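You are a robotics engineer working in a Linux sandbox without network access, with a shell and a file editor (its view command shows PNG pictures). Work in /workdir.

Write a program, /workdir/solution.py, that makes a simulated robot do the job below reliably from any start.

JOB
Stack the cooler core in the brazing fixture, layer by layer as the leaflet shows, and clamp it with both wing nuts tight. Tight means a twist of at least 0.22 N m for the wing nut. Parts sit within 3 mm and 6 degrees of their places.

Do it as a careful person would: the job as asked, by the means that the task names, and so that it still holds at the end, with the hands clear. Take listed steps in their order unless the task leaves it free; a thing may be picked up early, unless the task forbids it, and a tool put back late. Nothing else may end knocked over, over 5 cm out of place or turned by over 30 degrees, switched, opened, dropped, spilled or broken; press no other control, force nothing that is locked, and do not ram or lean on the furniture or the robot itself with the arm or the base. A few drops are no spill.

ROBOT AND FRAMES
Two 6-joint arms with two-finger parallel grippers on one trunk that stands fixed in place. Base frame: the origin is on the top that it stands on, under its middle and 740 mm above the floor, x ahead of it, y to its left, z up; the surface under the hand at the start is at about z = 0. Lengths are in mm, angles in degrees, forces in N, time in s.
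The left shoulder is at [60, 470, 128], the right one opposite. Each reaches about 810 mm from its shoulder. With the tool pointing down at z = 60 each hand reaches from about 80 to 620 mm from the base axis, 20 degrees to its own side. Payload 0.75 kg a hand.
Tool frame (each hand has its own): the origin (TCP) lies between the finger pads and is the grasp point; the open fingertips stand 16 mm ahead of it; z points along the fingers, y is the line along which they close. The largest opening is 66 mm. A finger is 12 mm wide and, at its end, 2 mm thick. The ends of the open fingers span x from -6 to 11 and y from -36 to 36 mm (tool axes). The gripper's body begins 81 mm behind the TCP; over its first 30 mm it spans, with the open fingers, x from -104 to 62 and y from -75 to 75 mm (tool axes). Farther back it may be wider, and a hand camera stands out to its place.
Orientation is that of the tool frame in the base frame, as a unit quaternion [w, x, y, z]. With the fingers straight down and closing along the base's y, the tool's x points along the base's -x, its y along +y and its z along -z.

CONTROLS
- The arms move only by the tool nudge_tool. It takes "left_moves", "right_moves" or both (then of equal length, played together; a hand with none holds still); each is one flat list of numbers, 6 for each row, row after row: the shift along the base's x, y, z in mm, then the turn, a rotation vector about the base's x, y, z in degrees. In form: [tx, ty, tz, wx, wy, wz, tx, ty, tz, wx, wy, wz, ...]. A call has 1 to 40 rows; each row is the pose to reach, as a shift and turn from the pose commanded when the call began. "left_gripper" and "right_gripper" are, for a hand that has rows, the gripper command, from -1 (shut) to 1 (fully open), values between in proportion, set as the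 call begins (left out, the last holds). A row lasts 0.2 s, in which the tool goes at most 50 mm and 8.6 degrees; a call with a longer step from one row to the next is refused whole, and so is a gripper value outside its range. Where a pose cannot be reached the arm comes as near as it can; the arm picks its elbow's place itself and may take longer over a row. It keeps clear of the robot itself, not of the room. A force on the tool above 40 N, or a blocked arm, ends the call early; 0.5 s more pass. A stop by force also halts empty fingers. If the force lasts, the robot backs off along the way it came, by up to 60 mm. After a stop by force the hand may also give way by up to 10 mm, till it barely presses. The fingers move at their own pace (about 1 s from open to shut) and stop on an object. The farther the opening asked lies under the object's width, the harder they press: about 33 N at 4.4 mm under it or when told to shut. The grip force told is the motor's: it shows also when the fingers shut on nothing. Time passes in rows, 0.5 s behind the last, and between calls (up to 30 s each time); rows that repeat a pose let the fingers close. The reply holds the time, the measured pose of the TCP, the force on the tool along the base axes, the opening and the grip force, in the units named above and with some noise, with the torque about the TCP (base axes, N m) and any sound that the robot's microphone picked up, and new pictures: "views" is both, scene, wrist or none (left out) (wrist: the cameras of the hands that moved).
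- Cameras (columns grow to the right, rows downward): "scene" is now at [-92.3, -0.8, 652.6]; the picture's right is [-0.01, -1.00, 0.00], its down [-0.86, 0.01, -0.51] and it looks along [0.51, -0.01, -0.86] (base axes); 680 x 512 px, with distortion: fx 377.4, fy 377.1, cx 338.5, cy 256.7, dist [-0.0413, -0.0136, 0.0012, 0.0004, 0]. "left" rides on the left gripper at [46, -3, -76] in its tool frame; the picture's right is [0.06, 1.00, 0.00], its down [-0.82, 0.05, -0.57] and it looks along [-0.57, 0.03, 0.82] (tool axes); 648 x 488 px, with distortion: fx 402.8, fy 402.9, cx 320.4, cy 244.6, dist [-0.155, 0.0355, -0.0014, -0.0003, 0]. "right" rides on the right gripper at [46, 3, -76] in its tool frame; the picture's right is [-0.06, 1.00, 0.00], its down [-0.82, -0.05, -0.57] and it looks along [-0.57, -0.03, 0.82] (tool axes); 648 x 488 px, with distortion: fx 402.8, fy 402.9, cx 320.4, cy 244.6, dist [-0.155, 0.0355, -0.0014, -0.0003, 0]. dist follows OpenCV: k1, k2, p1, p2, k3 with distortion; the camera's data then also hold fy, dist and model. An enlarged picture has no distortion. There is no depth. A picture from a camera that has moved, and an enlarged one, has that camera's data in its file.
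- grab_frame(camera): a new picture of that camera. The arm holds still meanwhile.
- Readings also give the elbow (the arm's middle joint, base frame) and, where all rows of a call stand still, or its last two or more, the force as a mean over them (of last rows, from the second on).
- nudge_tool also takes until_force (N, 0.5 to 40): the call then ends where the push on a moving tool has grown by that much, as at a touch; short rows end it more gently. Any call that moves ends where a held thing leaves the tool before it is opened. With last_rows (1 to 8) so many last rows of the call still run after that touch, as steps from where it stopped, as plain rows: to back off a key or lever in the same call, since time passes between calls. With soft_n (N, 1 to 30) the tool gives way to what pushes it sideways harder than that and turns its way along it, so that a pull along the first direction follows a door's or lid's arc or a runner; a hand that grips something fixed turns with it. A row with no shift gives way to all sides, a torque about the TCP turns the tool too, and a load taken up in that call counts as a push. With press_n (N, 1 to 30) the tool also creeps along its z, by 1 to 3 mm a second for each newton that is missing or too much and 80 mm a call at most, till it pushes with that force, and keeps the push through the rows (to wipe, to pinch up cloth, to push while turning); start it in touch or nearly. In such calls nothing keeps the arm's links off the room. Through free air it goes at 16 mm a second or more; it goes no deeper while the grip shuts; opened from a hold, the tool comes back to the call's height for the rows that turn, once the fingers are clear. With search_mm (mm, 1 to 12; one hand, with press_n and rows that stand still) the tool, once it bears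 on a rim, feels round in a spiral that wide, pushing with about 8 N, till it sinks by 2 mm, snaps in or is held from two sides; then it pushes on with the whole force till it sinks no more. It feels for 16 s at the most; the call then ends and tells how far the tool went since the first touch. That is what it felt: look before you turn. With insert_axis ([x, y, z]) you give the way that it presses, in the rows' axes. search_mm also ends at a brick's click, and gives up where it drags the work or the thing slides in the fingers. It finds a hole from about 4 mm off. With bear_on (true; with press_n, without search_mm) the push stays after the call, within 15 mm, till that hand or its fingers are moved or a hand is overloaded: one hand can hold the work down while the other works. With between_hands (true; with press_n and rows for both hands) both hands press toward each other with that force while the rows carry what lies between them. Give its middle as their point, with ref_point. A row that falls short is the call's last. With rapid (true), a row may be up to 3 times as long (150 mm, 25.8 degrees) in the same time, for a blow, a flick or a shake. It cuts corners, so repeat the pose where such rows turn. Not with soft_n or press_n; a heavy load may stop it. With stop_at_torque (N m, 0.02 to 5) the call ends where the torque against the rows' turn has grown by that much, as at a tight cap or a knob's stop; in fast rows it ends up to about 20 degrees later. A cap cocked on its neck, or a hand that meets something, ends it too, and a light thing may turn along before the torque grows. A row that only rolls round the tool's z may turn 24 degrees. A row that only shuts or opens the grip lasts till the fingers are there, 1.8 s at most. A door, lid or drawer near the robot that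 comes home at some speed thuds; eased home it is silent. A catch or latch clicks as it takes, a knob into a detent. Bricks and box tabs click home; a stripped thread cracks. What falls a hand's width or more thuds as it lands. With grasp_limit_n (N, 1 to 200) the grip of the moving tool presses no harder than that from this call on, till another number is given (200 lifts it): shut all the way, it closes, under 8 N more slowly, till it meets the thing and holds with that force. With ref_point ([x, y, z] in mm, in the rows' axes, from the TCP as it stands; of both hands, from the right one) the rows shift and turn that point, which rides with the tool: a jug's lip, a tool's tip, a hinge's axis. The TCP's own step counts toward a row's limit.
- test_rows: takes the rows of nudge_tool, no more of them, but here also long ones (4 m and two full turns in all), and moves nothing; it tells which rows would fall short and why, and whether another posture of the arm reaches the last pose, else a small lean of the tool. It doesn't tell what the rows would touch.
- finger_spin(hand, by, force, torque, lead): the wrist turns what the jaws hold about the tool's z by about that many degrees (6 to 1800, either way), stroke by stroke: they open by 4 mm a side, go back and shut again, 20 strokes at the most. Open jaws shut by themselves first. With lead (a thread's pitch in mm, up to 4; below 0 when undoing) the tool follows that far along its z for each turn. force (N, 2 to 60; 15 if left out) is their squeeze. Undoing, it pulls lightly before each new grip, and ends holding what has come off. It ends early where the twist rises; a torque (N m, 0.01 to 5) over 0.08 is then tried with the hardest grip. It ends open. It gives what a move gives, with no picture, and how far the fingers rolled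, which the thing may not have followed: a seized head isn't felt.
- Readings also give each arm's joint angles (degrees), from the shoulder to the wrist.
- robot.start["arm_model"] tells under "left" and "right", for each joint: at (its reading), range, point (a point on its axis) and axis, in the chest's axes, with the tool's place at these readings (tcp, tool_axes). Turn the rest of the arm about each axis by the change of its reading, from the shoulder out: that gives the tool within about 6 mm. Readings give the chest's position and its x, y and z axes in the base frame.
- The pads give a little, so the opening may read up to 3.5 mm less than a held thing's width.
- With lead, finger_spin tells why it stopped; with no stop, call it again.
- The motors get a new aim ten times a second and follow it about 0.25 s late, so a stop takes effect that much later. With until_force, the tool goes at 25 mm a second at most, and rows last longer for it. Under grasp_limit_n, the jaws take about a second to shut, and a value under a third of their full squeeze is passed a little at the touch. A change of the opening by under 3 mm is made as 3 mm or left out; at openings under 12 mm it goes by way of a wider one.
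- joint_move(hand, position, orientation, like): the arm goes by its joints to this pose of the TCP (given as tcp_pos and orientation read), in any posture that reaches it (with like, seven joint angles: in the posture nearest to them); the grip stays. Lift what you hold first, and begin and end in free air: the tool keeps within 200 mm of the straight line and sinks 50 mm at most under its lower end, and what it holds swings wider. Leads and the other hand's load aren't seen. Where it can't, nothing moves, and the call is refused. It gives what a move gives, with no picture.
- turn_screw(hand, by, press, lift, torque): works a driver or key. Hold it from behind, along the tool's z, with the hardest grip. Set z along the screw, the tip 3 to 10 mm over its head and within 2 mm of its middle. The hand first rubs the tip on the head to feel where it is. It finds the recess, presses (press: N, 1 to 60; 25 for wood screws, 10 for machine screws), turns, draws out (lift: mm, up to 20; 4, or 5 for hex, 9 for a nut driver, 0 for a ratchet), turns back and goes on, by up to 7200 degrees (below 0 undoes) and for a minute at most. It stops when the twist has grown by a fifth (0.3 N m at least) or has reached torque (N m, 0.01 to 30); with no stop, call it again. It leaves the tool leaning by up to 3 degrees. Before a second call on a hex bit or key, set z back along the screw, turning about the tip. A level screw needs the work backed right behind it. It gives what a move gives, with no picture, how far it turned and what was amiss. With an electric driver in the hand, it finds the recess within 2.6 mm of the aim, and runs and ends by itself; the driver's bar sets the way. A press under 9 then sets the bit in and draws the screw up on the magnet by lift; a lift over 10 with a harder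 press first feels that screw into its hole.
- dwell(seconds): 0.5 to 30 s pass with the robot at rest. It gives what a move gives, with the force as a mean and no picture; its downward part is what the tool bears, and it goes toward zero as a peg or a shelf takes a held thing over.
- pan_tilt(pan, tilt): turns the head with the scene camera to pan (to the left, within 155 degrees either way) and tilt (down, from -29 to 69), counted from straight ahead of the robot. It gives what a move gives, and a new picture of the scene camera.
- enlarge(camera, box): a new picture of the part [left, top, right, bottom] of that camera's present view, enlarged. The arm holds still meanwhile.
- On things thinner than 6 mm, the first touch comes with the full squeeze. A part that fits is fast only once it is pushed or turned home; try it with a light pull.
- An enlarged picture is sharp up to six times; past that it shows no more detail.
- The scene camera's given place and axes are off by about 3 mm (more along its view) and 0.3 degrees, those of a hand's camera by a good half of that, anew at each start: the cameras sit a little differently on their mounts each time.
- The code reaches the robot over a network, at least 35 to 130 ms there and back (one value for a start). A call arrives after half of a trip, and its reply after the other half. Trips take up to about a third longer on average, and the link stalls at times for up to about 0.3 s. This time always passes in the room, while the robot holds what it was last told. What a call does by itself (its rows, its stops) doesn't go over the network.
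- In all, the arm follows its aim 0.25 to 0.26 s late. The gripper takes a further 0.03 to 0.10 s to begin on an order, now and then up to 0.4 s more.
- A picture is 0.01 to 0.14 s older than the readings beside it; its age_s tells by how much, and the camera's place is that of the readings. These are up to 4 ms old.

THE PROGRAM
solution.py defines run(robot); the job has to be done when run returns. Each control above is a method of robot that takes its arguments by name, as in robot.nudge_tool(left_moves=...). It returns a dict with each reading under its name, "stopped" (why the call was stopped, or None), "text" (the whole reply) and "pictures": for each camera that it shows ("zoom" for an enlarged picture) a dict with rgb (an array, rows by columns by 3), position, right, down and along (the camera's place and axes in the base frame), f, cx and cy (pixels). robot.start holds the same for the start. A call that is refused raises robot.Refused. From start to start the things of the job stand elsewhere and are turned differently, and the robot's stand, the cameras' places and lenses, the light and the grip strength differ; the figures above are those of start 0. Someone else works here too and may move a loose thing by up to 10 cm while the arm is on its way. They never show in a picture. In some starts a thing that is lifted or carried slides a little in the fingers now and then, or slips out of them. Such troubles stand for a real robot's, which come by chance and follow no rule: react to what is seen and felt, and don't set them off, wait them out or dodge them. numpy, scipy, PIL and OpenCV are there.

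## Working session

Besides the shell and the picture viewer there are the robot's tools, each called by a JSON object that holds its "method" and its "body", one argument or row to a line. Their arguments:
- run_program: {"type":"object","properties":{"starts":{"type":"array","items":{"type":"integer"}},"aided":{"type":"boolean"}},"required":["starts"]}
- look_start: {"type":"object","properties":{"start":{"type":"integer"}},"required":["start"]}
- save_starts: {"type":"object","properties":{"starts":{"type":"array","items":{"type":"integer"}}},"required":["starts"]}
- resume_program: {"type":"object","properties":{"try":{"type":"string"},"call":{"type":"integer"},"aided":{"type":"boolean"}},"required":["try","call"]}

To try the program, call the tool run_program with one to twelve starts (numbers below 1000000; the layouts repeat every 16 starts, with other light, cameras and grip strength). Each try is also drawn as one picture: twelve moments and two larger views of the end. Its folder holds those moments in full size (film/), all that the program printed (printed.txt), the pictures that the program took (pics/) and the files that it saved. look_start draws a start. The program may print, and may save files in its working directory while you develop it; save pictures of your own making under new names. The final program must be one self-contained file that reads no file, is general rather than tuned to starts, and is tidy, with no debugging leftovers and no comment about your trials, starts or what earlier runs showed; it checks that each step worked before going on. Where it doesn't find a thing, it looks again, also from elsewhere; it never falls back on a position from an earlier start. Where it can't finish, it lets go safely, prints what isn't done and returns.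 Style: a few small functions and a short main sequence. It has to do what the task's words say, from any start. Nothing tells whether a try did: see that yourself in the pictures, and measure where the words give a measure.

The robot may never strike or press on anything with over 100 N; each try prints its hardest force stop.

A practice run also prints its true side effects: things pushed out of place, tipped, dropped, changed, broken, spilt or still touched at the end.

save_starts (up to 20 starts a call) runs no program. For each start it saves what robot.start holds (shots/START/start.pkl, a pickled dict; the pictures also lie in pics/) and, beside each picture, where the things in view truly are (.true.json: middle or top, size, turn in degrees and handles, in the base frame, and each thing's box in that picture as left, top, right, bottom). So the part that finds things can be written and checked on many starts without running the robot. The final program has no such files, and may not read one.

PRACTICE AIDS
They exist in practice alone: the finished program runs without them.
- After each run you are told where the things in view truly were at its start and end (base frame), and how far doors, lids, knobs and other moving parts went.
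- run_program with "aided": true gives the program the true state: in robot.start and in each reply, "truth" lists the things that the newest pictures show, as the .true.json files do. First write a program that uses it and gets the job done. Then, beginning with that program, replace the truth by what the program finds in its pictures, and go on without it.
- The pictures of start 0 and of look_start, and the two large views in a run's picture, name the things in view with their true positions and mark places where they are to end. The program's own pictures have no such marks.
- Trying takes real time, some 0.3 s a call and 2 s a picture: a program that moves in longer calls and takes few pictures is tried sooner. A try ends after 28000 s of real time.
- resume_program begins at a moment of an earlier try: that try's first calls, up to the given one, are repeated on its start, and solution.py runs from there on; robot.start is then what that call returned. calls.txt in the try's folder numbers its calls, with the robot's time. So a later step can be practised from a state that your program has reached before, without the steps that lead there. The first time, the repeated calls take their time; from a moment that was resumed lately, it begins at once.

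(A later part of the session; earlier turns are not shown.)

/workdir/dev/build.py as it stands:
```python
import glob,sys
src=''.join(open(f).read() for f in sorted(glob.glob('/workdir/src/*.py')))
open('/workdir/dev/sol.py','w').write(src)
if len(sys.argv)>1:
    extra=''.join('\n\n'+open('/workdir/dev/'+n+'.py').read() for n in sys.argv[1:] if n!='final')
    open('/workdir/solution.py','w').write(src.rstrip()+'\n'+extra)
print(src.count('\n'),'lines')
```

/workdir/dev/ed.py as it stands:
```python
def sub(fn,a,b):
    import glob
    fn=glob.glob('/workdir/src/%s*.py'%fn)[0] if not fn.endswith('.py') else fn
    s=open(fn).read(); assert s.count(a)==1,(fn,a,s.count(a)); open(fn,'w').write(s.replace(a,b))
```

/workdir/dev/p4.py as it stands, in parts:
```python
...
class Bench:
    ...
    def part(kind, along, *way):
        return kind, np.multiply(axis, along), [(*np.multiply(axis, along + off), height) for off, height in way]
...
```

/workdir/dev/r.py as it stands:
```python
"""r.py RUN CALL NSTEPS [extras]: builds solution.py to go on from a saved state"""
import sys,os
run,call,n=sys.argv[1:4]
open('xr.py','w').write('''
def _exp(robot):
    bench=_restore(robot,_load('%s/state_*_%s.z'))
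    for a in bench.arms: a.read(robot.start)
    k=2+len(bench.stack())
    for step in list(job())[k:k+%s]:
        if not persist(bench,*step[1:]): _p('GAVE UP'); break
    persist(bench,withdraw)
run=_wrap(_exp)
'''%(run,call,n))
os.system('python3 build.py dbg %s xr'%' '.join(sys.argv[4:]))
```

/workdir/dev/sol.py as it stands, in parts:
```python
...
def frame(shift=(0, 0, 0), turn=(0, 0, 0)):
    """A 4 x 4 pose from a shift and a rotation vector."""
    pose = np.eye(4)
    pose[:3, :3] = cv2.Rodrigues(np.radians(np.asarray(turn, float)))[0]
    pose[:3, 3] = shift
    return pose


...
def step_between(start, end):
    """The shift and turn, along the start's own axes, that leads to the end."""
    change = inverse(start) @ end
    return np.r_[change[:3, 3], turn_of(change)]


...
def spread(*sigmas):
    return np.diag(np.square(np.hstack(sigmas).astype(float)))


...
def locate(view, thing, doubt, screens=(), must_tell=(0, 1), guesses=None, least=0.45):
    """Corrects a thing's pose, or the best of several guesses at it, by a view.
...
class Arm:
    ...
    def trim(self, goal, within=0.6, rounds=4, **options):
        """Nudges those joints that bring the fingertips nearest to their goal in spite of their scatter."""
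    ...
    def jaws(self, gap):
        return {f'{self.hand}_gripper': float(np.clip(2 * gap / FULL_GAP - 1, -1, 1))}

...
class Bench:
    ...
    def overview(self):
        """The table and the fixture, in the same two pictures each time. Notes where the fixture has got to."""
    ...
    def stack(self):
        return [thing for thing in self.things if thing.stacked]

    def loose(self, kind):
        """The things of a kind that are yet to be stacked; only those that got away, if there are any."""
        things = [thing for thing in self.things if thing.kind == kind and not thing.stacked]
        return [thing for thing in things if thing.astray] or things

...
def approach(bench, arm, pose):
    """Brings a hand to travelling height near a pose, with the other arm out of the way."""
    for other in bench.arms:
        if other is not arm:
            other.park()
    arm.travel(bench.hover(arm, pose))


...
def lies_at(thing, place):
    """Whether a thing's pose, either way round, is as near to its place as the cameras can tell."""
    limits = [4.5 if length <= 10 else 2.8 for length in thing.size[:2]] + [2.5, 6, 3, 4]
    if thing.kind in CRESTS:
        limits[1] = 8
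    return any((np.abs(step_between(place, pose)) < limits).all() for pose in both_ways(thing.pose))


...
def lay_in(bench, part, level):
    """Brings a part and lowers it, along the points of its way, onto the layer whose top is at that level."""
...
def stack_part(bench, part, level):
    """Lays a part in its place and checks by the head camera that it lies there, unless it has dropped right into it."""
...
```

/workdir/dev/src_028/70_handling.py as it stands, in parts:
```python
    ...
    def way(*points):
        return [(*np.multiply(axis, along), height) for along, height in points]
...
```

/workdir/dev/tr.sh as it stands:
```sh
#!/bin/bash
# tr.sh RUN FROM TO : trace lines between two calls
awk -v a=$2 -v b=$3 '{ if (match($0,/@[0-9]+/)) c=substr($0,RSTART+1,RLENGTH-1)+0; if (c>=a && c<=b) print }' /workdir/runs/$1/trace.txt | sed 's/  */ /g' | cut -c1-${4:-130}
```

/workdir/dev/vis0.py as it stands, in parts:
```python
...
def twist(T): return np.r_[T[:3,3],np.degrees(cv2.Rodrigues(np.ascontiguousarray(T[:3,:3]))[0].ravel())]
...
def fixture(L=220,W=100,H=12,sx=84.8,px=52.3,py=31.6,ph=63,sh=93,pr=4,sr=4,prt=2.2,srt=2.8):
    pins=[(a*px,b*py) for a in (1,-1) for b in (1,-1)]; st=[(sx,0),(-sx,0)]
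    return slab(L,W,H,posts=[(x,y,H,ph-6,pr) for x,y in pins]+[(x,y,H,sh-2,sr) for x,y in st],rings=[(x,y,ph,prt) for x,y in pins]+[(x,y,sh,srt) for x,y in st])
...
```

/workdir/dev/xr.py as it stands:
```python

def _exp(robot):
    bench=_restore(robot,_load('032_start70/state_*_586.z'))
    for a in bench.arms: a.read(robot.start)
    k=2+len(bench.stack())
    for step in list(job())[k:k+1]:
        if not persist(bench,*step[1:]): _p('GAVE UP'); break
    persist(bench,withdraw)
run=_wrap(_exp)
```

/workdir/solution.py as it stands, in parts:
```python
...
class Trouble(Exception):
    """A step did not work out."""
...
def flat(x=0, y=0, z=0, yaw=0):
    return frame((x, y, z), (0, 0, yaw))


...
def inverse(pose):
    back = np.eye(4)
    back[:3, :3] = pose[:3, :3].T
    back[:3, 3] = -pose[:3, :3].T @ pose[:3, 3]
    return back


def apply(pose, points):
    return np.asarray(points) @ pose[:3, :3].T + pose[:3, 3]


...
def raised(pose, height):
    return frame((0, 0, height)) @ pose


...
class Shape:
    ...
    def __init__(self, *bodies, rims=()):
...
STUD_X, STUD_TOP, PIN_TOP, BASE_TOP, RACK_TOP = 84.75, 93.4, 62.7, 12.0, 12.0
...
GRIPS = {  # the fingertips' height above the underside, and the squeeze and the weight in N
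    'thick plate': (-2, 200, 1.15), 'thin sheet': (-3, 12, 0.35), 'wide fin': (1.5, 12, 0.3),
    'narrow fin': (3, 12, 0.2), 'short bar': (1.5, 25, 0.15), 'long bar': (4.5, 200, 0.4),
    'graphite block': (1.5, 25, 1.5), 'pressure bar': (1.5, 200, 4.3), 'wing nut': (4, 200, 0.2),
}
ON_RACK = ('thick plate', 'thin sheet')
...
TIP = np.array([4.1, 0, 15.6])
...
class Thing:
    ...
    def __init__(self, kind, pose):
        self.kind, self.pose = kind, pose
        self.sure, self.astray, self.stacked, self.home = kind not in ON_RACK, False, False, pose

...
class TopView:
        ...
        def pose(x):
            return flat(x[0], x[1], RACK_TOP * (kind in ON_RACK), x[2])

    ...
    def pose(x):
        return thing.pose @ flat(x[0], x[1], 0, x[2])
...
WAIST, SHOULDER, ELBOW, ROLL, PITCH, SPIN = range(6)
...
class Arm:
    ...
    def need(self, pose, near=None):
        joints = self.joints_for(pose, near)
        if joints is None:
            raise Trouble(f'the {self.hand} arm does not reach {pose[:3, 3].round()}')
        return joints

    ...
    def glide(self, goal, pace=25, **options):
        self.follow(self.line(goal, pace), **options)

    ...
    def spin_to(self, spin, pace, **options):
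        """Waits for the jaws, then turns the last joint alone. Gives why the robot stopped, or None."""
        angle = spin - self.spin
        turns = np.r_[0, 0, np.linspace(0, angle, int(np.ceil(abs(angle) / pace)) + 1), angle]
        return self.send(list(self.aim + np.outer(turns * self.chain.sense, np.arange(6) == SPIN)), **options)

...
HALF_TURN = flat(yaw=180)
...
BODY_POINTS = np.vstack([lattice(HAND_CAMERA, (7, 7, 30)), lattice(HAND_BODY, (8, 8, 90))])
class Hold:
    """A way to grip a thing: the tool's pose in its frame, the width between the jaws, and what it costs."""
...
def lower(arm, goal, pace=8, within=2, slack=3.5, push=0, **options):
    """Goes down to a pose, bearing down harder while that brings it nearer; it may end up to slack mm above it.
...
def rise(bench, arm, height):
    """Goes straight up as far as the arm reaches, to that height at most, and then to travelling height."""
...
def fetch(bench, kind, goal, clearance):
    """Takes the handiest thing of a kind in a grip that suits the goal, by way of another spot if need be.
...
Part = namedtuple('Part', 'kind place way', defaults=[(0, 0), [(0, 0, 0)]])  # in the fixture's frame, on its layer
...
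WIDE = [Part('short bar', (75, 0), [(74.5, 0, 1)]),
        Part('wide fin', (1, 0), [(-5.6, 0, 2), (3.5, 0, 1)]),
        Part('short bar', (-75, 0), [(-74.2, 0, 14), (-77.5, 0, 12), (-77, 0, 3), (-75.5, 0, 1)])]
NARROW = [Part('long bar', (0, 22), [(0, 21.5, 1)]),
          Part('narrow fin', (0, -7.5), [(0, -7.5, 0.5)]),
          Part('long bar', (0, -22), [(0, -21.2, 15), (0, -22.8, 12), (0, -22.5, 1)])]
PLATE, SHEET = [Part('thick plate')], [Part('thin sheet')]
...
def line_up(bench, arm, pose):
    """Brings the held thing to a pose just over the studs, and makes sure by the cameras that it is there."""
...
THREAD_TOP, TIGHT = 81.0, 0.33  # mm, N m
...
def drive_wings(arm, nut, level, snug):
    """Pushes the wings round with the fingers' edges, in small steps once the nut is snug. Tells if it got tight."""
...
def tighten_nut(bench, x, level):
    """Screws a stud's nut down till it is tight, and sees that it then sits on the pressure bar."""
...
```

```bash
cd /workdir/dev; cp -r ../src src_036; cat > p15.py <<'E'
from ed import sub
sub('20',"'thick plate': (-2, 200, 1.15), 'thin sheet': (-3, 12, 0.35)","'thick plate': (-4.5, 200, 1.15), 'thin sheet': (-7, 12, 0.35)")
sub('20',"'wing nut': (4, 200, 0.2)","'wing nut': (4, 12, 0.2)")
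sub('60','''    def __init__(self, kind, offset, lean, roll=0, crosswise=False, leeway=12):''','''    def __init__(self, kind, offset, lean, roll=0, shallow=False, crosswise=False, leeway=12):''')
sub('60','''        height = (4.3 if roll else GRIPS[kind][0]) + 5.15''','''        height = (4.3 if roll else -2 if shallow else GRIPS[kind][0]) + 5.15''')
sub('60','''+ 6 * bool(roll) + crosswise''','''+ 6 * bool(roll) + 2 * shallow + crosswise''')
sub('60','''    offsets = {'wing nut': [-TIP[0]], 'short bar': [0]}.get(''','''    offsets = {'wing nut': [0], 'short bar': [-3, 3]}.get(''')
sub('60','''    found = [Hold(kind, *choice, leeway=leeway) for choice in product(offsets, leans, rolls)]
''','''    found = [Hold(kind, *choice, leeway=leeway) for choice in product(offsets, leans, rolls, {False, kind in ON_RACK})]
''')
sub('60','''        if known[:, :len(BODY_POINTS)].any():
            return np.inf
''','''        if known[:, :len(BODY_POINTS)].any() or points[0, :, 2].min() < -3.5 or points[0, :len(BODY_POINTS), 2].min() < 5:
            return np.inf
''')
sub('60','''        return straight ** 2 + 30 * known.any()''','''        return straight ** 2 + self.overhang(hold, place) + 30 * known.any()''')
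sub('60','''    def effort(self, arm,''','''    def overhang(self, hold, place):
        """A fine for fingers that stand over the fin beside a short bar's place."""
        bar, finger = apply(inverse(self.fixture.pose), [place[:3, 3], apply(place @ hold.pose, TIP - (0, 0, 9))])
        return 5 * max(0, 77.5 - abs(finger[0])) * (np.hypot(abs(bar[0]) - 75, bar[1]) < 2)

    def effort(self, arm,''')
sub('70','''LAYERS = [PLATE, WIDE, SHEET, NARROW, SHEET, WIDE, PLATE, [Part('graphite block')], [Part('pressure bar')]]''',
'''WIGGLE = [(0, 0, 0), (1.5, 0, 0), (0, 1.5, 0), (-1.5, 0, 0), (0, -1.5, 0), (0, 0, 0)]  # off the studs' shoulders
LAYERS = [PLATE, WIDE, SHEET, NARROW, SHEET, WIDE, PLATE, [Part('graphite block')], [Part('pressure bar', way=WIGGLE)]]''')
sub('80','''THREAD_TOP, TIGHT = 81.0, 0.33  # mm, N m
''','''THREAD_TOP, SNUG, TIGHT = 81.0, 0.13, 0.33  # mm, N m, N m
''')
sub('80','''    """Lets a wing nut down over a stud's plain tip and turns it into the thread."""
    arm, entry = fetch(bench, 'wing nut', bench.fixture.pose @ flat(x, 0, THREAD_TOP, 90), 20)
    if arm.need(entry @ inverse(arm.grip))[SPIN] * arm.chain.sense > 12:
        entry = entry @ HALF_TURN
    line_up(bench, arm, raised(entry, STUD_TOP + 5 - THREAD_TOP))
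    lower(arm, raised(entry, -2) @ inverse(arm.grip), 3, 4)
    arm.spin_to(min(arm.spin + 180, 165), 15)
    arm.held.stacked = True
''','''    """Lets a wing nut down over a stud's plain tip, gently till it is sure to be on."""
    arm, tip = fetch(bench, 'wing nut', bench.fixture.pose @ flat(x, 0, STUD_TOP, 90), 8)
    for _ in range(3):
        line_up(bench, arm, raised(tip, 5))
        arm.glide(raised(tip, -7) @ inverse(arm.grip), 2, push=0)
        if (arm.pose @ arm.grip)[2, 3] < STUD_TOP - 3:
            break
        rise(bench, arm, arm.pose[2, 3] + 15)
    else:
        raise Trouble('the wing nut does not go over its stud')
    lower(arm, raised(tip, THREAD_TOP - STUD_TOP) @ inverse(arm.grip), 3, 4)
    arm.held.stacked = True
''')
sub('80','''def drive_wings(arm, nut, level, snug):
    """Pushes the wings round with the fingers' edges, in small steps once the nut is snug. Tells if it got tight."""''','''def drive_wings(arm, nut, level, twist, snug):
    """Pushes the wings round with the fingers' edges, in small steps once the nut is snug. Tells if it took the twist."""''')
sub('80','''np.mean(twists[-2:]) > TIGHT''','''np.mean(twists[-2:]) > twist''')
sub('80','''twists[-1] > 0.13''','''twists[-1] > SNUG''')
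sub('80','''def tighten_nut(bench, x, level):
    """Screws a stud's nut down till it is tight,''','''def tighten_nut(bench, x, level, twist):
    """Screws a stud's nut down till it takes a twist,''')
sub('80','''drive_wings(arm, nut, level, snug=is_down''','''drive_wings(arm, nut, level, twist, snug=is_down''')
sub('90','''    yield 'tighten the right wing nut', tighten_nut, STUD_X, level
    yield 'tighten the left wing nut', tighten_nut, -STUD_X, level
    yield 'check the right wing nut again', tighten_nut, STUD_X, level
''','''    yield 'run the right wing nut down', tighten_nut, STUD_X, level, SNUG
    yield 'tighten the left wing nut', tighten_nut, -STUD_X, level, TIGHT
    yield 'tighten the right wing nut', tighten_nut, STUD_X, level, TIGHT
    yield 'check the left wing nut again', tighten_nut, -STUD_X, level, TIGHT
''')
sub('90','TRIES = 6','TRIES = 9')
E
python3 p15.py && python3 r.py 035_start213 718 6 && grep -n "def _exp" -A10 ../solution.py | tail -12
```

```text
1800 lines
1912:def _exp(robot):
1913-    bench=_restore(robot,_load('035_start213/state_*_718.z'))
1914-    for a in bench.arms: a.read(robot.start)
1915-    k=2+len(bench.stack())
1916-    for step in list(job())[k:k+6]:
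1917-        if not persist(bench,*step[1:]): _p('GAVE UP'); break
1918-    persist(bench,withdraw)
1919-run=_wrap(_exp)
```

{"method": "resume_program", "body": {
  "try": "035_start213",
  "call": 718
}}

```text
start 213: the program ran to its end; ended at 2092 s after 286 calls; force stops 0; side effects: none; picture: runs/037_start213/film.png
truly, at the start (base frame, mm): thick side plate middle [564.0, -285.0, 15.0], turned -95.0 degrees; short bar middle [321.0, -383.0, 5.0], turned 76.0 degrees; short bar middle [79.0, -344.0, 5.0], turned -161.0 degrees; wide fin middle [311.0, 142.0, 5.0], turned -170.0 degrees; thin parting sheet middle [479.0, -278.0, 13.0], turned -95.0 degrees; long bar middle [572.0, 230.0, 5.0], turned -116.0 degrees; long bar middle [455.0, 229.0, 5.0], turned -106.0 degrees; narrow fin middle [380.0, 284.0, 5.0], turned -78.0 degrees; thin parting sheet middle [395.0, -270.0, 13.0], turned -95.0 degrees; short bar middle [106.0, 118.0, 5.0], turned 52.0 degrees; short bar middle [156.0, -85.0, 5.0], turned 54.0 degrees; wide fin middle [133.0, 301.0, 5.0], turned 18.0 degrees; thick side plate middle [310.0, -263.0, 15.0], turned -95.0 degrees; graphite block middle [389.0, -29.0, 5.0], turned -85.0 degrees; pressure bar middle [507.0, -60.0, 5.0], turned -97.0 degrees; wing nut middle [224.0, -350.0, 10.0], turned -117.0 degrees
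truly, at the end (base frame, mm): thick side plate middle [260.0, -29.0, 52.0], turned -90.0 degrees; short bar middle [260.0, 46.0, 44.0], turned 90.0 degrees; wide fin middle [261.0, -31.0, 22.0], turned 90.0 degrees; thin parting sheet middle [260.0, -29.0, 39.0], turned 90.0 degrees; long bar middle [237.0, -30.0, 33.0], turned 90.0 degrees; thin parting sheet middle [260.0, -30.0, 27.0], turned 90.0 degrees; short bar middle [261.0, 43.0, 22.0], turned 90.0 degrees; wide fin middle [260.0, -31.0, 45.0], turned -90.0 degrees; thick side plate middle [260.0, -30.0, 14.0], turned 90.0 degrees; graphite block middle [259.0, -31.0, 59.0], turned 90.0 degrees; pressure bar middle [259.0, -30.0, 69.0], turned -90.0 degrees; wing nut middle [260.0, 55.0, 84.0], turned 160.0 degrees; wing nut middle [260.0, -115.0, 85.0], turned -163.0 degrees; foot plate middle [245.0, 522.0, 8.0], turned -90.0 degrees; short threaded boss middle [245.0, 440.0, 12.0], turned 0.0 degrees; star knob middle [320.0, 440.0, 14.0], turned 0.0 degrees
calls 287 real 545 s
```

```bash
cd /workdir/dev; ./tr.sh 037_start213 0 400 130 | grep -v "take_bearings" | awk '!/spin/ || /Tz 0\.[1-9]/' | cut -c1-110
```

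```text
 nut False z 77.8
== nut @3 t1410
 take right wing nut [ 385.3 -384.7 0. ] yaw 61 hold [0. 0. 4.] lean 0 cost 0.0 to [ 257. -112.7 93.2] @5 t141
 lower z34 [-2.7 1.1 -1.2 0. 0.5 0.2] @8
 fit 2 @9 look_at/hand wing nut q 0.91/104 s 0.89 x [-0.1 -0.9 -0.3 -0. -0. 1.2]
 top 19.7
 lower z4 [ 0. 0.8 -1. 0. 0.2 0.3] @11
 trim z4 [ 0. 0.8 -1. 0. 0.2 0.3] @11
 took gap 36.7 force 9.5 @12 t1425
 fit 3 @16 check_grip/hand wing nut q 0.92/100 s 0.85 x [ 1.1 0.1 1.3 0.3 0.1 -0.3]
 trim z100 [-0.3 -0. -0.3 -0.2 -0. 0.1] @18
 fit 4 @19 check_grip/hand wing nut q 0.91/102 s 0.84 x [-0.3 0.2 0.5 0.3 0.9 -0.2]
 fit 5 @19 check_aim/hand fixture q 0.92/48 s 0.90 x [-0.5 -0.3 0.1 0. -0. -0. ]
 fit 6 @19 check_aim/hand fixture q 0.95/47 s 0.93 x [-0.5 -0.3 0.1 0. -0. 0. ]
 trim z100 [-0.1 -0.1 0.2 0.2 0.8 -0.1] @20
 lower z82 [ 0.5 0.2 0.9 0.2 -0. -0. ] @22
 fit 7 @32 locate_nut/head wing nut q 0.96/113 s 0.92 x [ 0.6 -0.4 4. 0. 0. 0.3]
 nut True z 81.8
 nut False z 77.8
== nut @35 t1459
 take right wing nut [ 220. -347.5 0. ] yaw 154 hold [0. 0. 4.] lean 0 cost 0.3 to [257.7 56.8 93.2] @35 t1459
 lower z34 [ 1.7 0.5 0.6 0. 0. -0.1] @39
 fit 9 @40 look_at/hand wing nut q 0.96/110 s 0.95 x [-0.7 -0.7 -0.2 -0. -0. -1.2]
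 top 19.8
 lower z4 [ 0.2 0.6 -0. -0.1 -0.3 -0. ] @42
 trim z4 [ 0.2 0.6 -0. -0.1 -0.3 -0. ] @42
 took gap 39.2 force 9.5 @43 t1480
 fit 10 @48 check_grip/hand wing nut q 0.93/106 s 0.90 x [ 1.3 -0.1 0.1 -0.2 -1. 0.1]
 trim z102 [-0.1 0.2 -0.3 0.2 0.2 0. ] @51
 fit 11 @52 check_grip/hand wing nut q 0.93/105 s 0.90 x [ 0. -0. 0.1 -0.1 -0.3 0.1]
 fit 12 @52 check_aim/hand fixture q 0.75/53 s 0.70 x [ 0.2 0.5 0.1 -0. 0. -0. ]
 fit 13 @52 check_aim/hand fixture q 0.84/52 s 0.83 x [ 0.2 0.5 0.1 -0. 0. -0. ]
 trim z102 [ 0.4 -0.1 -0.2 0.2 0.3 0.1] @52
 fit 14 @57 check_grip/hand wing nut q 0.94/105 s 0.91 x [-0.4 0.2 0. -0.1 -0.5 -0. ]
 trim z102 [ 0.5 0.7 0.5 0.5 -0.4 -0. ] @62
 fit 15 @63 check_grip/hand wing nut q 0.92/105 s 0.88 x [-0.1 0. 0.2 -0.1 -0.2 -0. ]
 fit 16 @63 check_aim/hand fixture q 0.84/63 s 0.74 x [ 0. 0.5 0.1 -0. 0. -0. ]
 trim z102 [ 0.2 -0.7 2.9 0.4 0.3 -0.1] @67
 lower z85 [ 1.8 0.3 -0.4 0.2 -0.2 -0.2] @69
 fit 17 @80 locate_nut/head wing nut q 0.96/117 s 0.92 x [ 0.8 -0.2 3.9 -0. 0. -0.2]
 nut True z 81.7
== tighten @80 t1543
 fit 18 @83 locate_nut/head wing nut q 0.95/113 s 0.90 x [ 0.6 -0.4 4.1 0. 0. 0.3]
 nut True z 81.8
 lower z110 [-0.2 0.7 -0. -0.1 -0.1 -0.1] @86
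 lower z80 [ 1.7 1.5 1.6 0.1 -0.1 -0.1] @87
 fit 19 @88 locate_nut/hand wing nut q 0.91/124 s 0.81 x [ 0.4 0. 0.1 -0. -0. 0.3]
 fit 20 @88 locate_nut/hand wing nut q 0.94/123 s 0.88 x [-0.4 -0.2 0.2 0. 0. 30. ]
 nut True z 82.1
 trim z80 [ 0.9 1. 1.1 -0. 0. -0. ] @91
 trim z80 [ 0.5 0.9 1.8 -0.1 0.2 -0.1] @94
 trim z80 [ 0.9 -0.3 -0.6 -0.8 0.4 -0.1] @98
 trim z80 [ 0.2 0.6 0.3 -0.6 0.3 -0.6] @101
 trim z80 [ 0.2 0.6 1.1 -0.5 0.5 -0.1] @105
 trim z80 [0.9 1.2 0.7 0.1 0. 0.1] @110
 trim z80 [ 1.1 0.1 1.8 -0.2 0.1 -0.9] @113
 trim z80 [ 0.8 0.4 0.6 -0.5 0.3 -0.2] @117
 trim z80 [ 0.3 0.2 1.2 -0.5 0.4 -0. ] @121
 trim z80 [ 0.8 0.9 1.6 -0.3 0.2 -0.2] @125
 trim z80 [ 0.3 1. 1.4 -0.2 0.3 -0.9] @128
 trim z80 [ 0. 0.6 -0.5 -0.5 0.5 0. ] @132
 trim z80 [ 0.1 0.2 1.3 -0.6 0.6 -0.1] @136
 @137 nudge_tool stopped: stopped in row 15 (right hand): the torque grew by the amount asked; the commanded p
 spin 71/73 Tz 0.16 gap 19.4 [ 258.9 -112.6 97.5] @138
 spin 79/79 Tz 0.30 gap 19.8 [ 258.9 -112.8 97.5] @139
 fit 21 @141 locate_nut/hand wing nut q 0.80/139 s 0.79 x [-0.6 -0.4 -6.5 -0. -0. -0.1]
 fit 22 @141 locate_nut/hand wing nut q 0.83/140 s 0.83 x [ 0.3 0.7 -6.3 0. 0. 29.9]
 nut True z 75.8
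== tighten @144 t1744
 fit 23 @150 locate_nut/head wing nut q 0.98/117 s 0.95 x [ 0.8 -0. 4. -0. 0. -0.2]
 nut True z 81.8
 lower z110 [-0.6 0.6 0.4 0. 0.1 0.1] @153
 lower z80 [-0.1 0.8 1.3 -0. -0.1 -0. ] @154
 fit 24 @155 locate_nut/hand wing nut q 0.96/143 s 0.87 x [ 0.2 0.1 0.8 0. 0. -0.1]
 fit 25 @155 locate_nut/hand wing nut q 0.91/143 s 0.89 x [ 0.2 -0. 0.7 -0. -0.1 -29.4]
 fit 26 @155 locate_nut/hand wing nut q 0.91/143 s 0.89 x [-0.2 -0. 0.4 -0. -0. 29.6]
 nut True z 82.6
 trim z80 [-0.3 0.6 1.4 -0.1 -0. 0.1] @156
 trim z80 [ 0.2 -0.3 1.7 -0.2 -0.3 -1. ] @158
 trim z80 [ 0.5 -0.5 1.6 -0.2 -0.4 -0. ] @162
 trim z80 [-0.3 -0.7 0.6 -0.2 -0.8 0.2] @166
 trim z80 [-0. -0.7 0.8 -0.2 -0.9 0.1] @170
 trim z80 [-0.2 -0.1 0.9 -0.1 -0.8 -0.1] @175
 trim z80 [-0.2 -0.7 0.7 -0.3 -0.8 0.1] @180
 spin 149/150 Tz 0.10 gap 19.4 [257.4 57.5 96.2] @182
 trim z80 [ 0.6 -0.6 0.3 -0.2 -1. 0.2] @184
 trim z80 [-0.5 -1. 0.5 -0.6 -0.3 0. ] @188
 trim z80 [ 0.4 -0.9 -0.2 -0.5 -0.5 0.2] @192
 trim z80 [-0.2 0.2 0.3 -0.1 -0.7 0.1] @196
 trim z80 [-0. -0.6 0.6 -0.4 -0.9 0.1] @200
 trim z80 [ 0.5 -0.6 1. -0.2 -1.2 0.1] @204
 @205 nudge_tool stopped: stopped in row 13 (left hand): the held thing left the tool; the commanded pose is n
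 spin 106/106 Tz 0.11 gap 18.4 [256.5 56.8 96.9] @212
 spin 121/121 Tz 0.13 gap 18.7 [256.2 57.1 96.8] @214
 spin 129/129 Tz 0.14 gap 18.7 [256.3 57.3 96.7] @215
 spin 137/137 Tz 0.18 gap 18.7 [256.5 57.6 96.8] @216
 spin 145/145 Tz 0.21 gap 18.7 [256.7 57.8 96.8] @217
 spin 153/153 Tz 0.28 gap 18.7 [256.9 58. 96.7] @218
 spin 160/161 Tz 0.27 gap 18.7 [257.1 58.1 96.4] @219
 trim z80 [ 1.2 -0.8 -0.1 -0.8 -0.8 0.3] @222
 spin -17/-16 Tz 0.23 gap 20.2 [257.8 55.2 95.1] @228
 spin -9/-9 Tz 0.30 gap 20.5 [257.6 55.2 95.1] @229
 spin -2/-1 Tz 0.38 gap 20.5 [257.4 55.3 95.1] @230
 fit 27 @232 locate_nut/hand wing nut q 0.80/117 s 0.81 x [ 0.2 -0.3 -6.4 -0. -0. 0.3]
 nut True z 76.3
== tighten @235 t1985
 fit 28 @241 locate_nut/head wing nut q 0.93/110 s 0.92 x [ 0. -0.2 -1.9 -0. -0. 23.9]
 fit 29 @241 locate_nut/head wing nut q 0.92/112 s 0.91 x [-0.1 -0.2 -2. -0. -0. -5.9]
 nut True z 75.8
 lower z110 [ 0.3 0.6 0.6 0.1 -0.3 -0.1] @244
 lower z80 [-0.2 -1.1 1.1 -0.2 -0.2 -0.1] @245
 fit 30 @246 locate_nut/hand wing nut q 0.85/117 s 0.82 x [-0.3 -0.1 -0.9 0. -0.1 0.4]
 fit 31 @246 locate_nut/hand wing nut q 0.75/136 s 0.71 x [ -0.3 0. -0.9 0. 0. -28.6]
 nut True z 75.0
 trim z80 [ 0.3 0.1 1.5 0. -0.3 -0.2] @247
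 spin 81/83 Tz 0.31 gap 20.9 [ 258.4 -112.7 98.1] @253
 spin 88/89 Tz 0.51 gap 20.9 [ 258.4 -113. 98.1] @254
 fit 32 @256 locate_nut/hand wing nut q 0.86/136 s 0.80 x [-0.2 -0.3 0.1 0. -0. 1.9]
 fit 33 @256 locate_nut/hand wing nut q 0.82/136 s 0.78 x [ 0.1 0.4 0.2 -0. 0. 31.8]
 nut True z 75.1
== tighten @258 t2035
 fit 34 @264 locate_nut/head wing nut q 0.92/113 s 0.92 x [ 0.3 -0.2 -1.8 -0. 0. -18.6]
 fit 35 @264 locate_nut/head wing nut q 0.94/113 s 0.94 x [-0.4 -0. -1.8 0. -0. 11.5]
 nut True z 76.1
 lower z110 [-0.4 -0.1 0. 0. -0.2 0.1] @267
 lower z80 [-1.5 -1. 0.7 -0.1 -0. 0.1] @268
 fit 36 @269 locate_nut/hand wing nut q 0.75/134 s 0.70 x [-0.2 -0.3 -0.7 -0. 0. -0.6]
 nut True z 75.3
 trim z80 [-0.9 -0.8 0.9 -0.1 -0.2 0.1] @270
 @276 nudge_tool stopped: stopped in row 8 (left hand): the torque grew by the amount asked; the commanded pos
 spin -1/1 Tz 0.11 gap 20.2 [257.3 55.2 97.2] @276
 fit 37 @278 locate_nut/hand wing nut q 0.81/135 s 0.78 x [ 0. 0.3 -0.5 -0. -0. -0.4]
 nut True z 74.8
```

```bash
cd /workdir/dev; cat > p16.py <<'E'
from ed import sub
sub('80','for _ in range(18):','for _ in range(24):')
sub('70','''def push_fin_home(bench, level):
    """Pushes the narrow fin up to the first long bar with the shut fingers."""
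    fin = next(thing for thing in bench.stack() if thing.kind == 'narrow fin')
    middle = bench.fixture.pose @ flat(0, 0, level + 1)
    plan, push = bench.plan(fin, middle, middle), 0
    poses = [frame(middle[:3, :3] @ (0, y, z)) @ plan.start @ plan.hold.pose
             for y, z in ((-34, 20), (-34, 0), (-25, 0), (-16.5, 0), (-22, 2))]
    approach(bench, plan.arm, poses[0])
    lower(plan.arm, poses[0], 25, 6, **plan.arm.jaws(0))
    for pose in poses[1:]:
        push = lower(plan.arm, pose, 4, slack=5, push=push)
    rise(bench, plan.arm, STUD_TOP + 25)
    fin.pose = middle @ flat(0, 1, -1)
''','''def point_at(bench, thing, place, shifts):
    """Leads shut fingers, turned as if to grip a thing at a place, through some shifts from there. Gives the arm."""
    plan, push = bench.plan(thing, place, place), 0
    if plan.arm is None:
        raise Trouble(f'no arm reaches the {thing.kind} in the fixture')
    poses = [frame(place[:3, :3] @ shift) @ plan.start @ plan.hold.pose for shift in shifts]
    approach(bench, plan.arm, poses[0])
    lower(plan.arm, poses[0], 25, 6, **plan.arm.jaws(0))
    for pose in poses[1:]:
        push = lower(plan.arm, pose, 4, slack=5, push=push)
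    return plan.arm


def push_fin_home(bench, level):
    """Pushes the narrow fin up to the first long bar."""
    fin = next(thing for thing in bench.stack() if thing.kind == 'narrow fin')
    middle = bench.fixture.pose @ flat(0, 0, level + 1)
    arm = point_at(bench, fin, middle, [(0, -34, 20), (0, -34, 0), (0, -25, 0), (0, -16.5, 0), (0, -22, 2)])
    rise(bench, arm, STUD_TOP + 25)
    fin.pose = middle @ flat(0, 1, -1)


def drag_bar(bench, bar, place):
    """Draws a long bar lengthwise to its place with the fingertips on its top."""
    arm = point_at(bench, bar, place, [(0, 0, 25), (0, 0, 9)])
    arm.glide(raised(arm.pose, -3.5), 2, push=3)
    arm.trim(frame(-step_between(place, bar.pose)[0] * place[:3, 0]) @ arm.pose, 0.5, push=3)
    rise(bench, arm, STUD_TOP + 25)
''')
sub('70','''def stack_part(bench, part, level):
    """Lays a part in its place and checks by the head camera that it lies there, unless it has dropped right into it."""
    spot = flat(*part.place, level)
    dropped_in = next((thing for thing in bench.loose(part.kind) if lies_at(thing, bench.fixture.pose @ spot)), None)
    thing = dropped_in or lay_in(bench, part, level)
    views = bench.overview()
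    thing.pose = place = bench.fixture.pose @ spot
    if not dropped_in:
        shows = locate(views[1], thing, spread(2, 2, 1, 1, 1, 1.5), [*bench.stack(), bench.fixture]) is not None
        if not (shows and lies_at(thing, place)):
            thing.astray = True
            raise Trouble(f'the {part.kind} does not lie in its place')
    bench.before, thing.pose, thing.stacked, thing.astray = views, place, True, False
''','''def stack_part(bench, part, level):
    """Lays a part in its place and checks by the head camera that it lies there, unless it has dropped right into it."""
    spot = flat(*part.place, level)
    dropped_in = next((thing for thing in bench.loose(part.kind) if lies_at(thing, bench.fixture.pose @ spot)), None)
    thing = dropped_in or lay_in(bench, part, level)
    thing.astray, thing.pose = True, bench.fixture.pose @ spot
    for drags_left in range(3 * (part.kind == 'long bar'), -1, -1):
        views, screens = bench.overview(), [*bench.stack(), bench.fixture]
        place = bench.fixture.pose @ spot
        shows = locate(views[1], thing, spread(2 + drags_left, 2, 1, 1, 1, 1.5), screens) is not None
        if not (drags_left and shows and abs(step_between(place, thing.pose)[0]) > 1.5):
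            break
        drag_bar(bench, thing, place)
    if not (lies_at(thing, place) and (shows or dropped_in)):
        raise Trouble(f'the {part.kind} does not lie in its place')
    bench.before, thing.pose, thing.stacked, thing.astray = views, place, True, False
''')
E
python3 p16.py; ls ../runs/035_start216/state_long* ; cat > x12.py <<'E'
NARROW[0].way[0]=(4,21.5,1)
NARROW[2].way[:]=[(-3.5,y,z) for _,y,z in NARROW[2].way]
E
python3 r.py 035_start216 242 4 x12
```

```text
../runs/035_start216/state_longbar_242.z
../runs/035_start216/state_longbar_305.z
1818 lines
```

```bash
cd /workdir/dev; python3 - <<'E'
from ed import sub
sub('70','if not (lies_at(thing, place) and (shows or dropped_in)):','if not (dropped_in or shows and lies_at(thing, place)):')
E
python3 r.py 035_start216 242 4 x12
```

```text
1818 lines
```

{"method": "resume_program", "body": {
  "try": "035_start216",
  "call": 242
}}

```text
start 216: the program ran to its end; ended at 1001 s after 232 calls; force stops 0; side effects: none; picture: runs/038_start216/film.png
truly, at the start (base frame, mm): thick side plate middle [487.0, -229.0, 15.0], turned -92.0 degrees; short bar middle [482.0, -388.0, 5.0], turned -148.0 degrees; short bar middle [434.0, -110.0, 5.0], turned 81.0 degrees; wide fin middle [315.0, 281.0, 5.0], turned -73.0 degrees; thin parting sheet middle [402.0, -226.0, 13.0], turned -92.0 degrees; long bar middle [556.0, 219.0, 5.0], turned 117.0 degrees; long bar middle [457.0, 337.0, 5.0], turned 82.0 degrees; narrow fin middle [407.0, 281.0, 5.0], turned -91.0 degrees; thin parting sheet middle [317.0, -224.0, 13.0], turned -92.0 degrees; short bar middle [441.0, 161.0, 5.0], turned -134.0 degrees; short bar middle [272.0, 179.0, 5.0], turned -108.0 degrees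; wide fin middle [184.0, 280.0, 5.0], turned 83.0 degrees; thick side plate middle [232.0, -221.0, 15.0], turned -92.0 degrees; graphite block middle [380.0, 39.0, 5.0], turned -104.0 degrees; pressure bar middle [549.0, -18.0, 5.0], turned -122.0 degrees; wing nut middle [224.0, -364.0, 10.0], turned -129.0 degrees
truly, at the end (base frame, mm): thick side plate middle [487.0, -229.0, 15.0], turned -92.0 degrees; short bar middle [482.0, -388.0, 5.0], turned -148.0 degrees; short bar middle [260.0, -56.0, 22.0], turned -89.0 degrees; wide fin middle [315.0, 281.0, 5.0], turned -73.0 degrees; thin parting sheet middle [261.0, 19.0, 39.0], turned 90.0 degrees; long bar middle [237.0, 21.0, 33.0], turned -90.0 degrees; long bar middle [283.0, 21.0, 33.0], turned -90.0 degrees; narrow fin middle [261.0, 20.0, 33.0], turned 90.0 degrees; thin parting sheet middle [260.0, 19.0, 28.0], turned 90.0 degrees; short bar middle [441.0, 161.0, 5.0], turned -134.0 degrees; short bar middle [262.0, 94.0, 22.0], turned -91.0 degrees; wide fin middle [260.0, 19.0, 22.0], turned -89.0 degrees; thick side plate middle [260.0, 19.0, 15.0], turned 90.0 degrees; graphite block middle [380.0, 39.0, 5.0], turned -104.0 degrees; pressure bar middle [549.0, -18.0, 5.0], turned -122.0 degrees; wing nut middle [224.0, -364.0, 10.0], turned -129.0 degrees
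calls 233 real 296 s
```

```bash
cd /workdir/dev; ./tr.sh 038_start216 0 400 130 | grep -v "take_bearings\|check_\|look_at" | cut -c1-110
```

```text
== long bar @0 t509
 take left long bar [461.8 335.5 0. ] yaw 82 hold [0. 0. 4.5] lean 0 cost 0.0 to [283.8 14.3 32.3] @0 t509
 lower z34 [-0.3 -0.3 -0.8 0.2 0.1 -0.1] @4
 top 9.7
 lower z4 [ 1.1 0. -0.1 -0.1 -0.1 -0. ] @7
 trim z4 [ 1.2 -0.1 0.5 -0.1 -0.1 -0. ] @10
 took gap 8.9 force 28.5 @11 t529
 trim z103 [ 0.3 0.4 0.8 -0.1 0.1 0.1] @19
 trim z102 [ 0.1 0.3 1.1 -0.1 0.5 -0.1] @23
 trim z102 [ 0.1 -0.4 0.4 -0.2 0.4 -0. ] @27
 lower z33 [-0.3 -0.8 -0. 0. -0. -0. ] @28
 trim z33 [-0.1 -0.4 0.8 0.2 -0.1 -0. ] @31
 fit 8 @40 stack_part/head long bar q 1.00/192 s 0.99 x [ 5. 0.6 0.2 0.1 -0.1 0.1]
 lower z58 [ 0.4 -1. 0.3 0. 0. 0. ] @43
 lower z42 [-0.3 -0.2 -0.3 -0.1 0. 0. ] @44
 trim z39 [-0.2 -0.2 -0.6 0.3 -0.4 0. ] @48
 fit 9 @55 stack_part/head long bar q 1.00/197 s 0.99 x [-6.8 -2.6 -0.3 -0.4 -0.1 -0. ]
 lower z58 [ 1. -1.2 -1.2 -0.3 -0. -0. ] @58
 lower z42 [-0.2 -0.2 -1.2 0.1 -0.1 -0.1] @59
 trim z39 [ 0.7 -0.8 0.7 -0.3 0. 0.1] @64
 fit 10 @71 stack_part/head long bar q 1.00/197 s 0.99 x [ 0.2 0.1 0. 0.1 -0.1 -0. ]
 lower z58 [0.1 0.2 1.3 0.1 0. 0.2] @74
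 lower z42 [-0.6 0.9 -2. 0.3 0.2 0.2] @75
 trim z39 [ 0.1 0.5 0.2 -0.4 0. 0. ] @80
 fit 11 @87 stack_part/head long bar q 1.00/197 s 0.99 x [ 1. 0.1 0.1 -0.2 0. -0.1]
== narrow fin @87 t693
 take left narrow fin [410.8 278.8 0. ] yaw 89 hold [0. 0. 3.] lean 0 cost 0.0 to [254.8 18.4 32.4] @87 t693
 lower z33 [-0.5 0.2 1. -0. 0. -0.1] @91
 top 10.0
 lower z3 [ 0.3 -0.1 0.7 -0. -0. 0.1] @94
 trim z4 [ 0.3 -0.1 0. -0. -0. 0.1] @94
 took gap 31.9 force 10.5 @95 t709
 trim z102 [ 0.2 -0.4 0.5 0.1 0.1 -0.2] @101
 trim z102 [ 1.2 0.7 0.6 -0.1 -0.2 -0. ] @106
 lower z33 [-0.4 1.1 -0.5 0.1 -0. -0.1] @107
 fin 15 @116 stack_part/head narrow fin True [-0.6 0.6 0. 0. 0. 0. ]
== long bar @116 t755
 lower z54 [-0.4 -0. -1. 0. -0.1 0.1] @119
 lower z34 [-0.4 0.2 0.7 0. -0. -0. ] @120
 lower z34 [-1.3 -0.6 0.6 -0. 0. -0. ] @121
 lower z34 [-2.3 -1. 1.3 -0.2 0. -0.3] @122
 lower z36 [-0.3 0.7 -0.1 -0.1 -0.1 0.2] @123
 take left long bar [560.6 215.9 0. ] yaw 117 hold [10. 0. 4.9] lean 5 cost 0.9 to [241.1 22. 32.4] @125 t783
 lower z35 [ 0.2 -0.2 -0.4 -0. -0.1 -0.2] @128
 top 9.8
 lower z5 [-1. 0.4 -1.4 0.1 0.4 -0.1] @131
 trim z5 [ 0.4 0.1 -0.7 -0. 0.1 -0. ] @132
 took gap 8.9 force 28.6 @133 t798
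 trim z102 [ 0.3 -0.1 0.7 -0.1 -0.5 0. ] @142
 trim z102 [ 0.9 -2.4 2.3 -0.5 0.3 0.1] @148
 trim z102 [ 0. -0.4 -0.6 -0.1 0.6 0.1] @153
 trim z102 [-0.1 0.1 1.2 -0.2 0.9 -0.2] @159
 lower z47 [ 0. 1.2 -1.1 0.1 0.1 -0.1] @160
 trim z47 [ 0.1 0.5 -1.1 -0.1 0.1 -0.1] @162
 lower z44 [-0.1 0.9 -1.9 0. -0. -0. ] @163
 lower z39 [ 0.2 -0.1 0.4 -0.1 0.1 -0.1] @164
 trim z39 [ 0.2 -0.1 0.4 -0.1 0.1 -0.1] @164
 fit 26 @173 stack_part/head long bar q 0.99/187 s 0.94 x [-3. -0.1 0. 0.2 0.1 0.1]
 lower z60 [ 0.4 -0.3 0.3 -0. -0.1 0. ] @176
 lower z44 [-0.2 0.4 -0.5 0.2 0.1 -0.2] @177
 trim z41 [-0.2 0.6 0.4 -0.7 0.1 -0.3] @182
 fit 27 @189 stack_part/head long bar q 0.96/185 s 0.82 x [ 0.5 -0.1 -0.2 0.4 -0. 0. ]
 lower z60 [-0.1 0.4 -0.7 -0. 0. 0. ] @192
 lower z44 [ 0.7 -1.3 0.3 -0.3 -0.2 0.1] @193
 trim z41 [ 0.1 0.2 0.2 -0.8 -0.2 -0.1] @196
 fit 28 @203 stack_part/head long bar q 0.94/186 s 0.85 x [ 1.9 -0.4 0.1 -0.5 0. -0.1]
== thin sheet @203 t942
 take right thin sheet [ 403.7 -229.1 12. ] yaw 88 hold [ 0. 0. -7.] lean 0 cost 0.0 to [262.3 18.4 49.4] @203
 lower z35 [-1.3 0.8 0.2 0.1 0.1 -0.1] @207
 top 14.5
 lower z6 [-0. -0.8 0.4 -0. -0.1 -0.2] @210
 trim z6 [-0. -0.8 0. -0. -0.1 -0.2] @210
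 took gap 53.4 force 10.2 @211 t957
 trim z99 [-0.2 0.3 0.9 0. -0. 0.1] @218
 trim z99 [-0.3 0.1 -1.5 -0.4 0.1 0.1] @222
 lower z39 [ 0.9 -0.2 1.3 0.1 0. -0.3] @223
 fit 34 @232 stack_part/head thin sheet q 0.99/218 s 0.97 x [ 0.7 0.7 -0.1 0. -0.1 -0.2]
```

```bash
cd /workdir/dev; python3 - <<'E'
from ed import sub
sub('70','[0]) > 1.5):','[0]) > 1.8):')
E
python3 build.py dbg x0
```

```text
1818 lines
```

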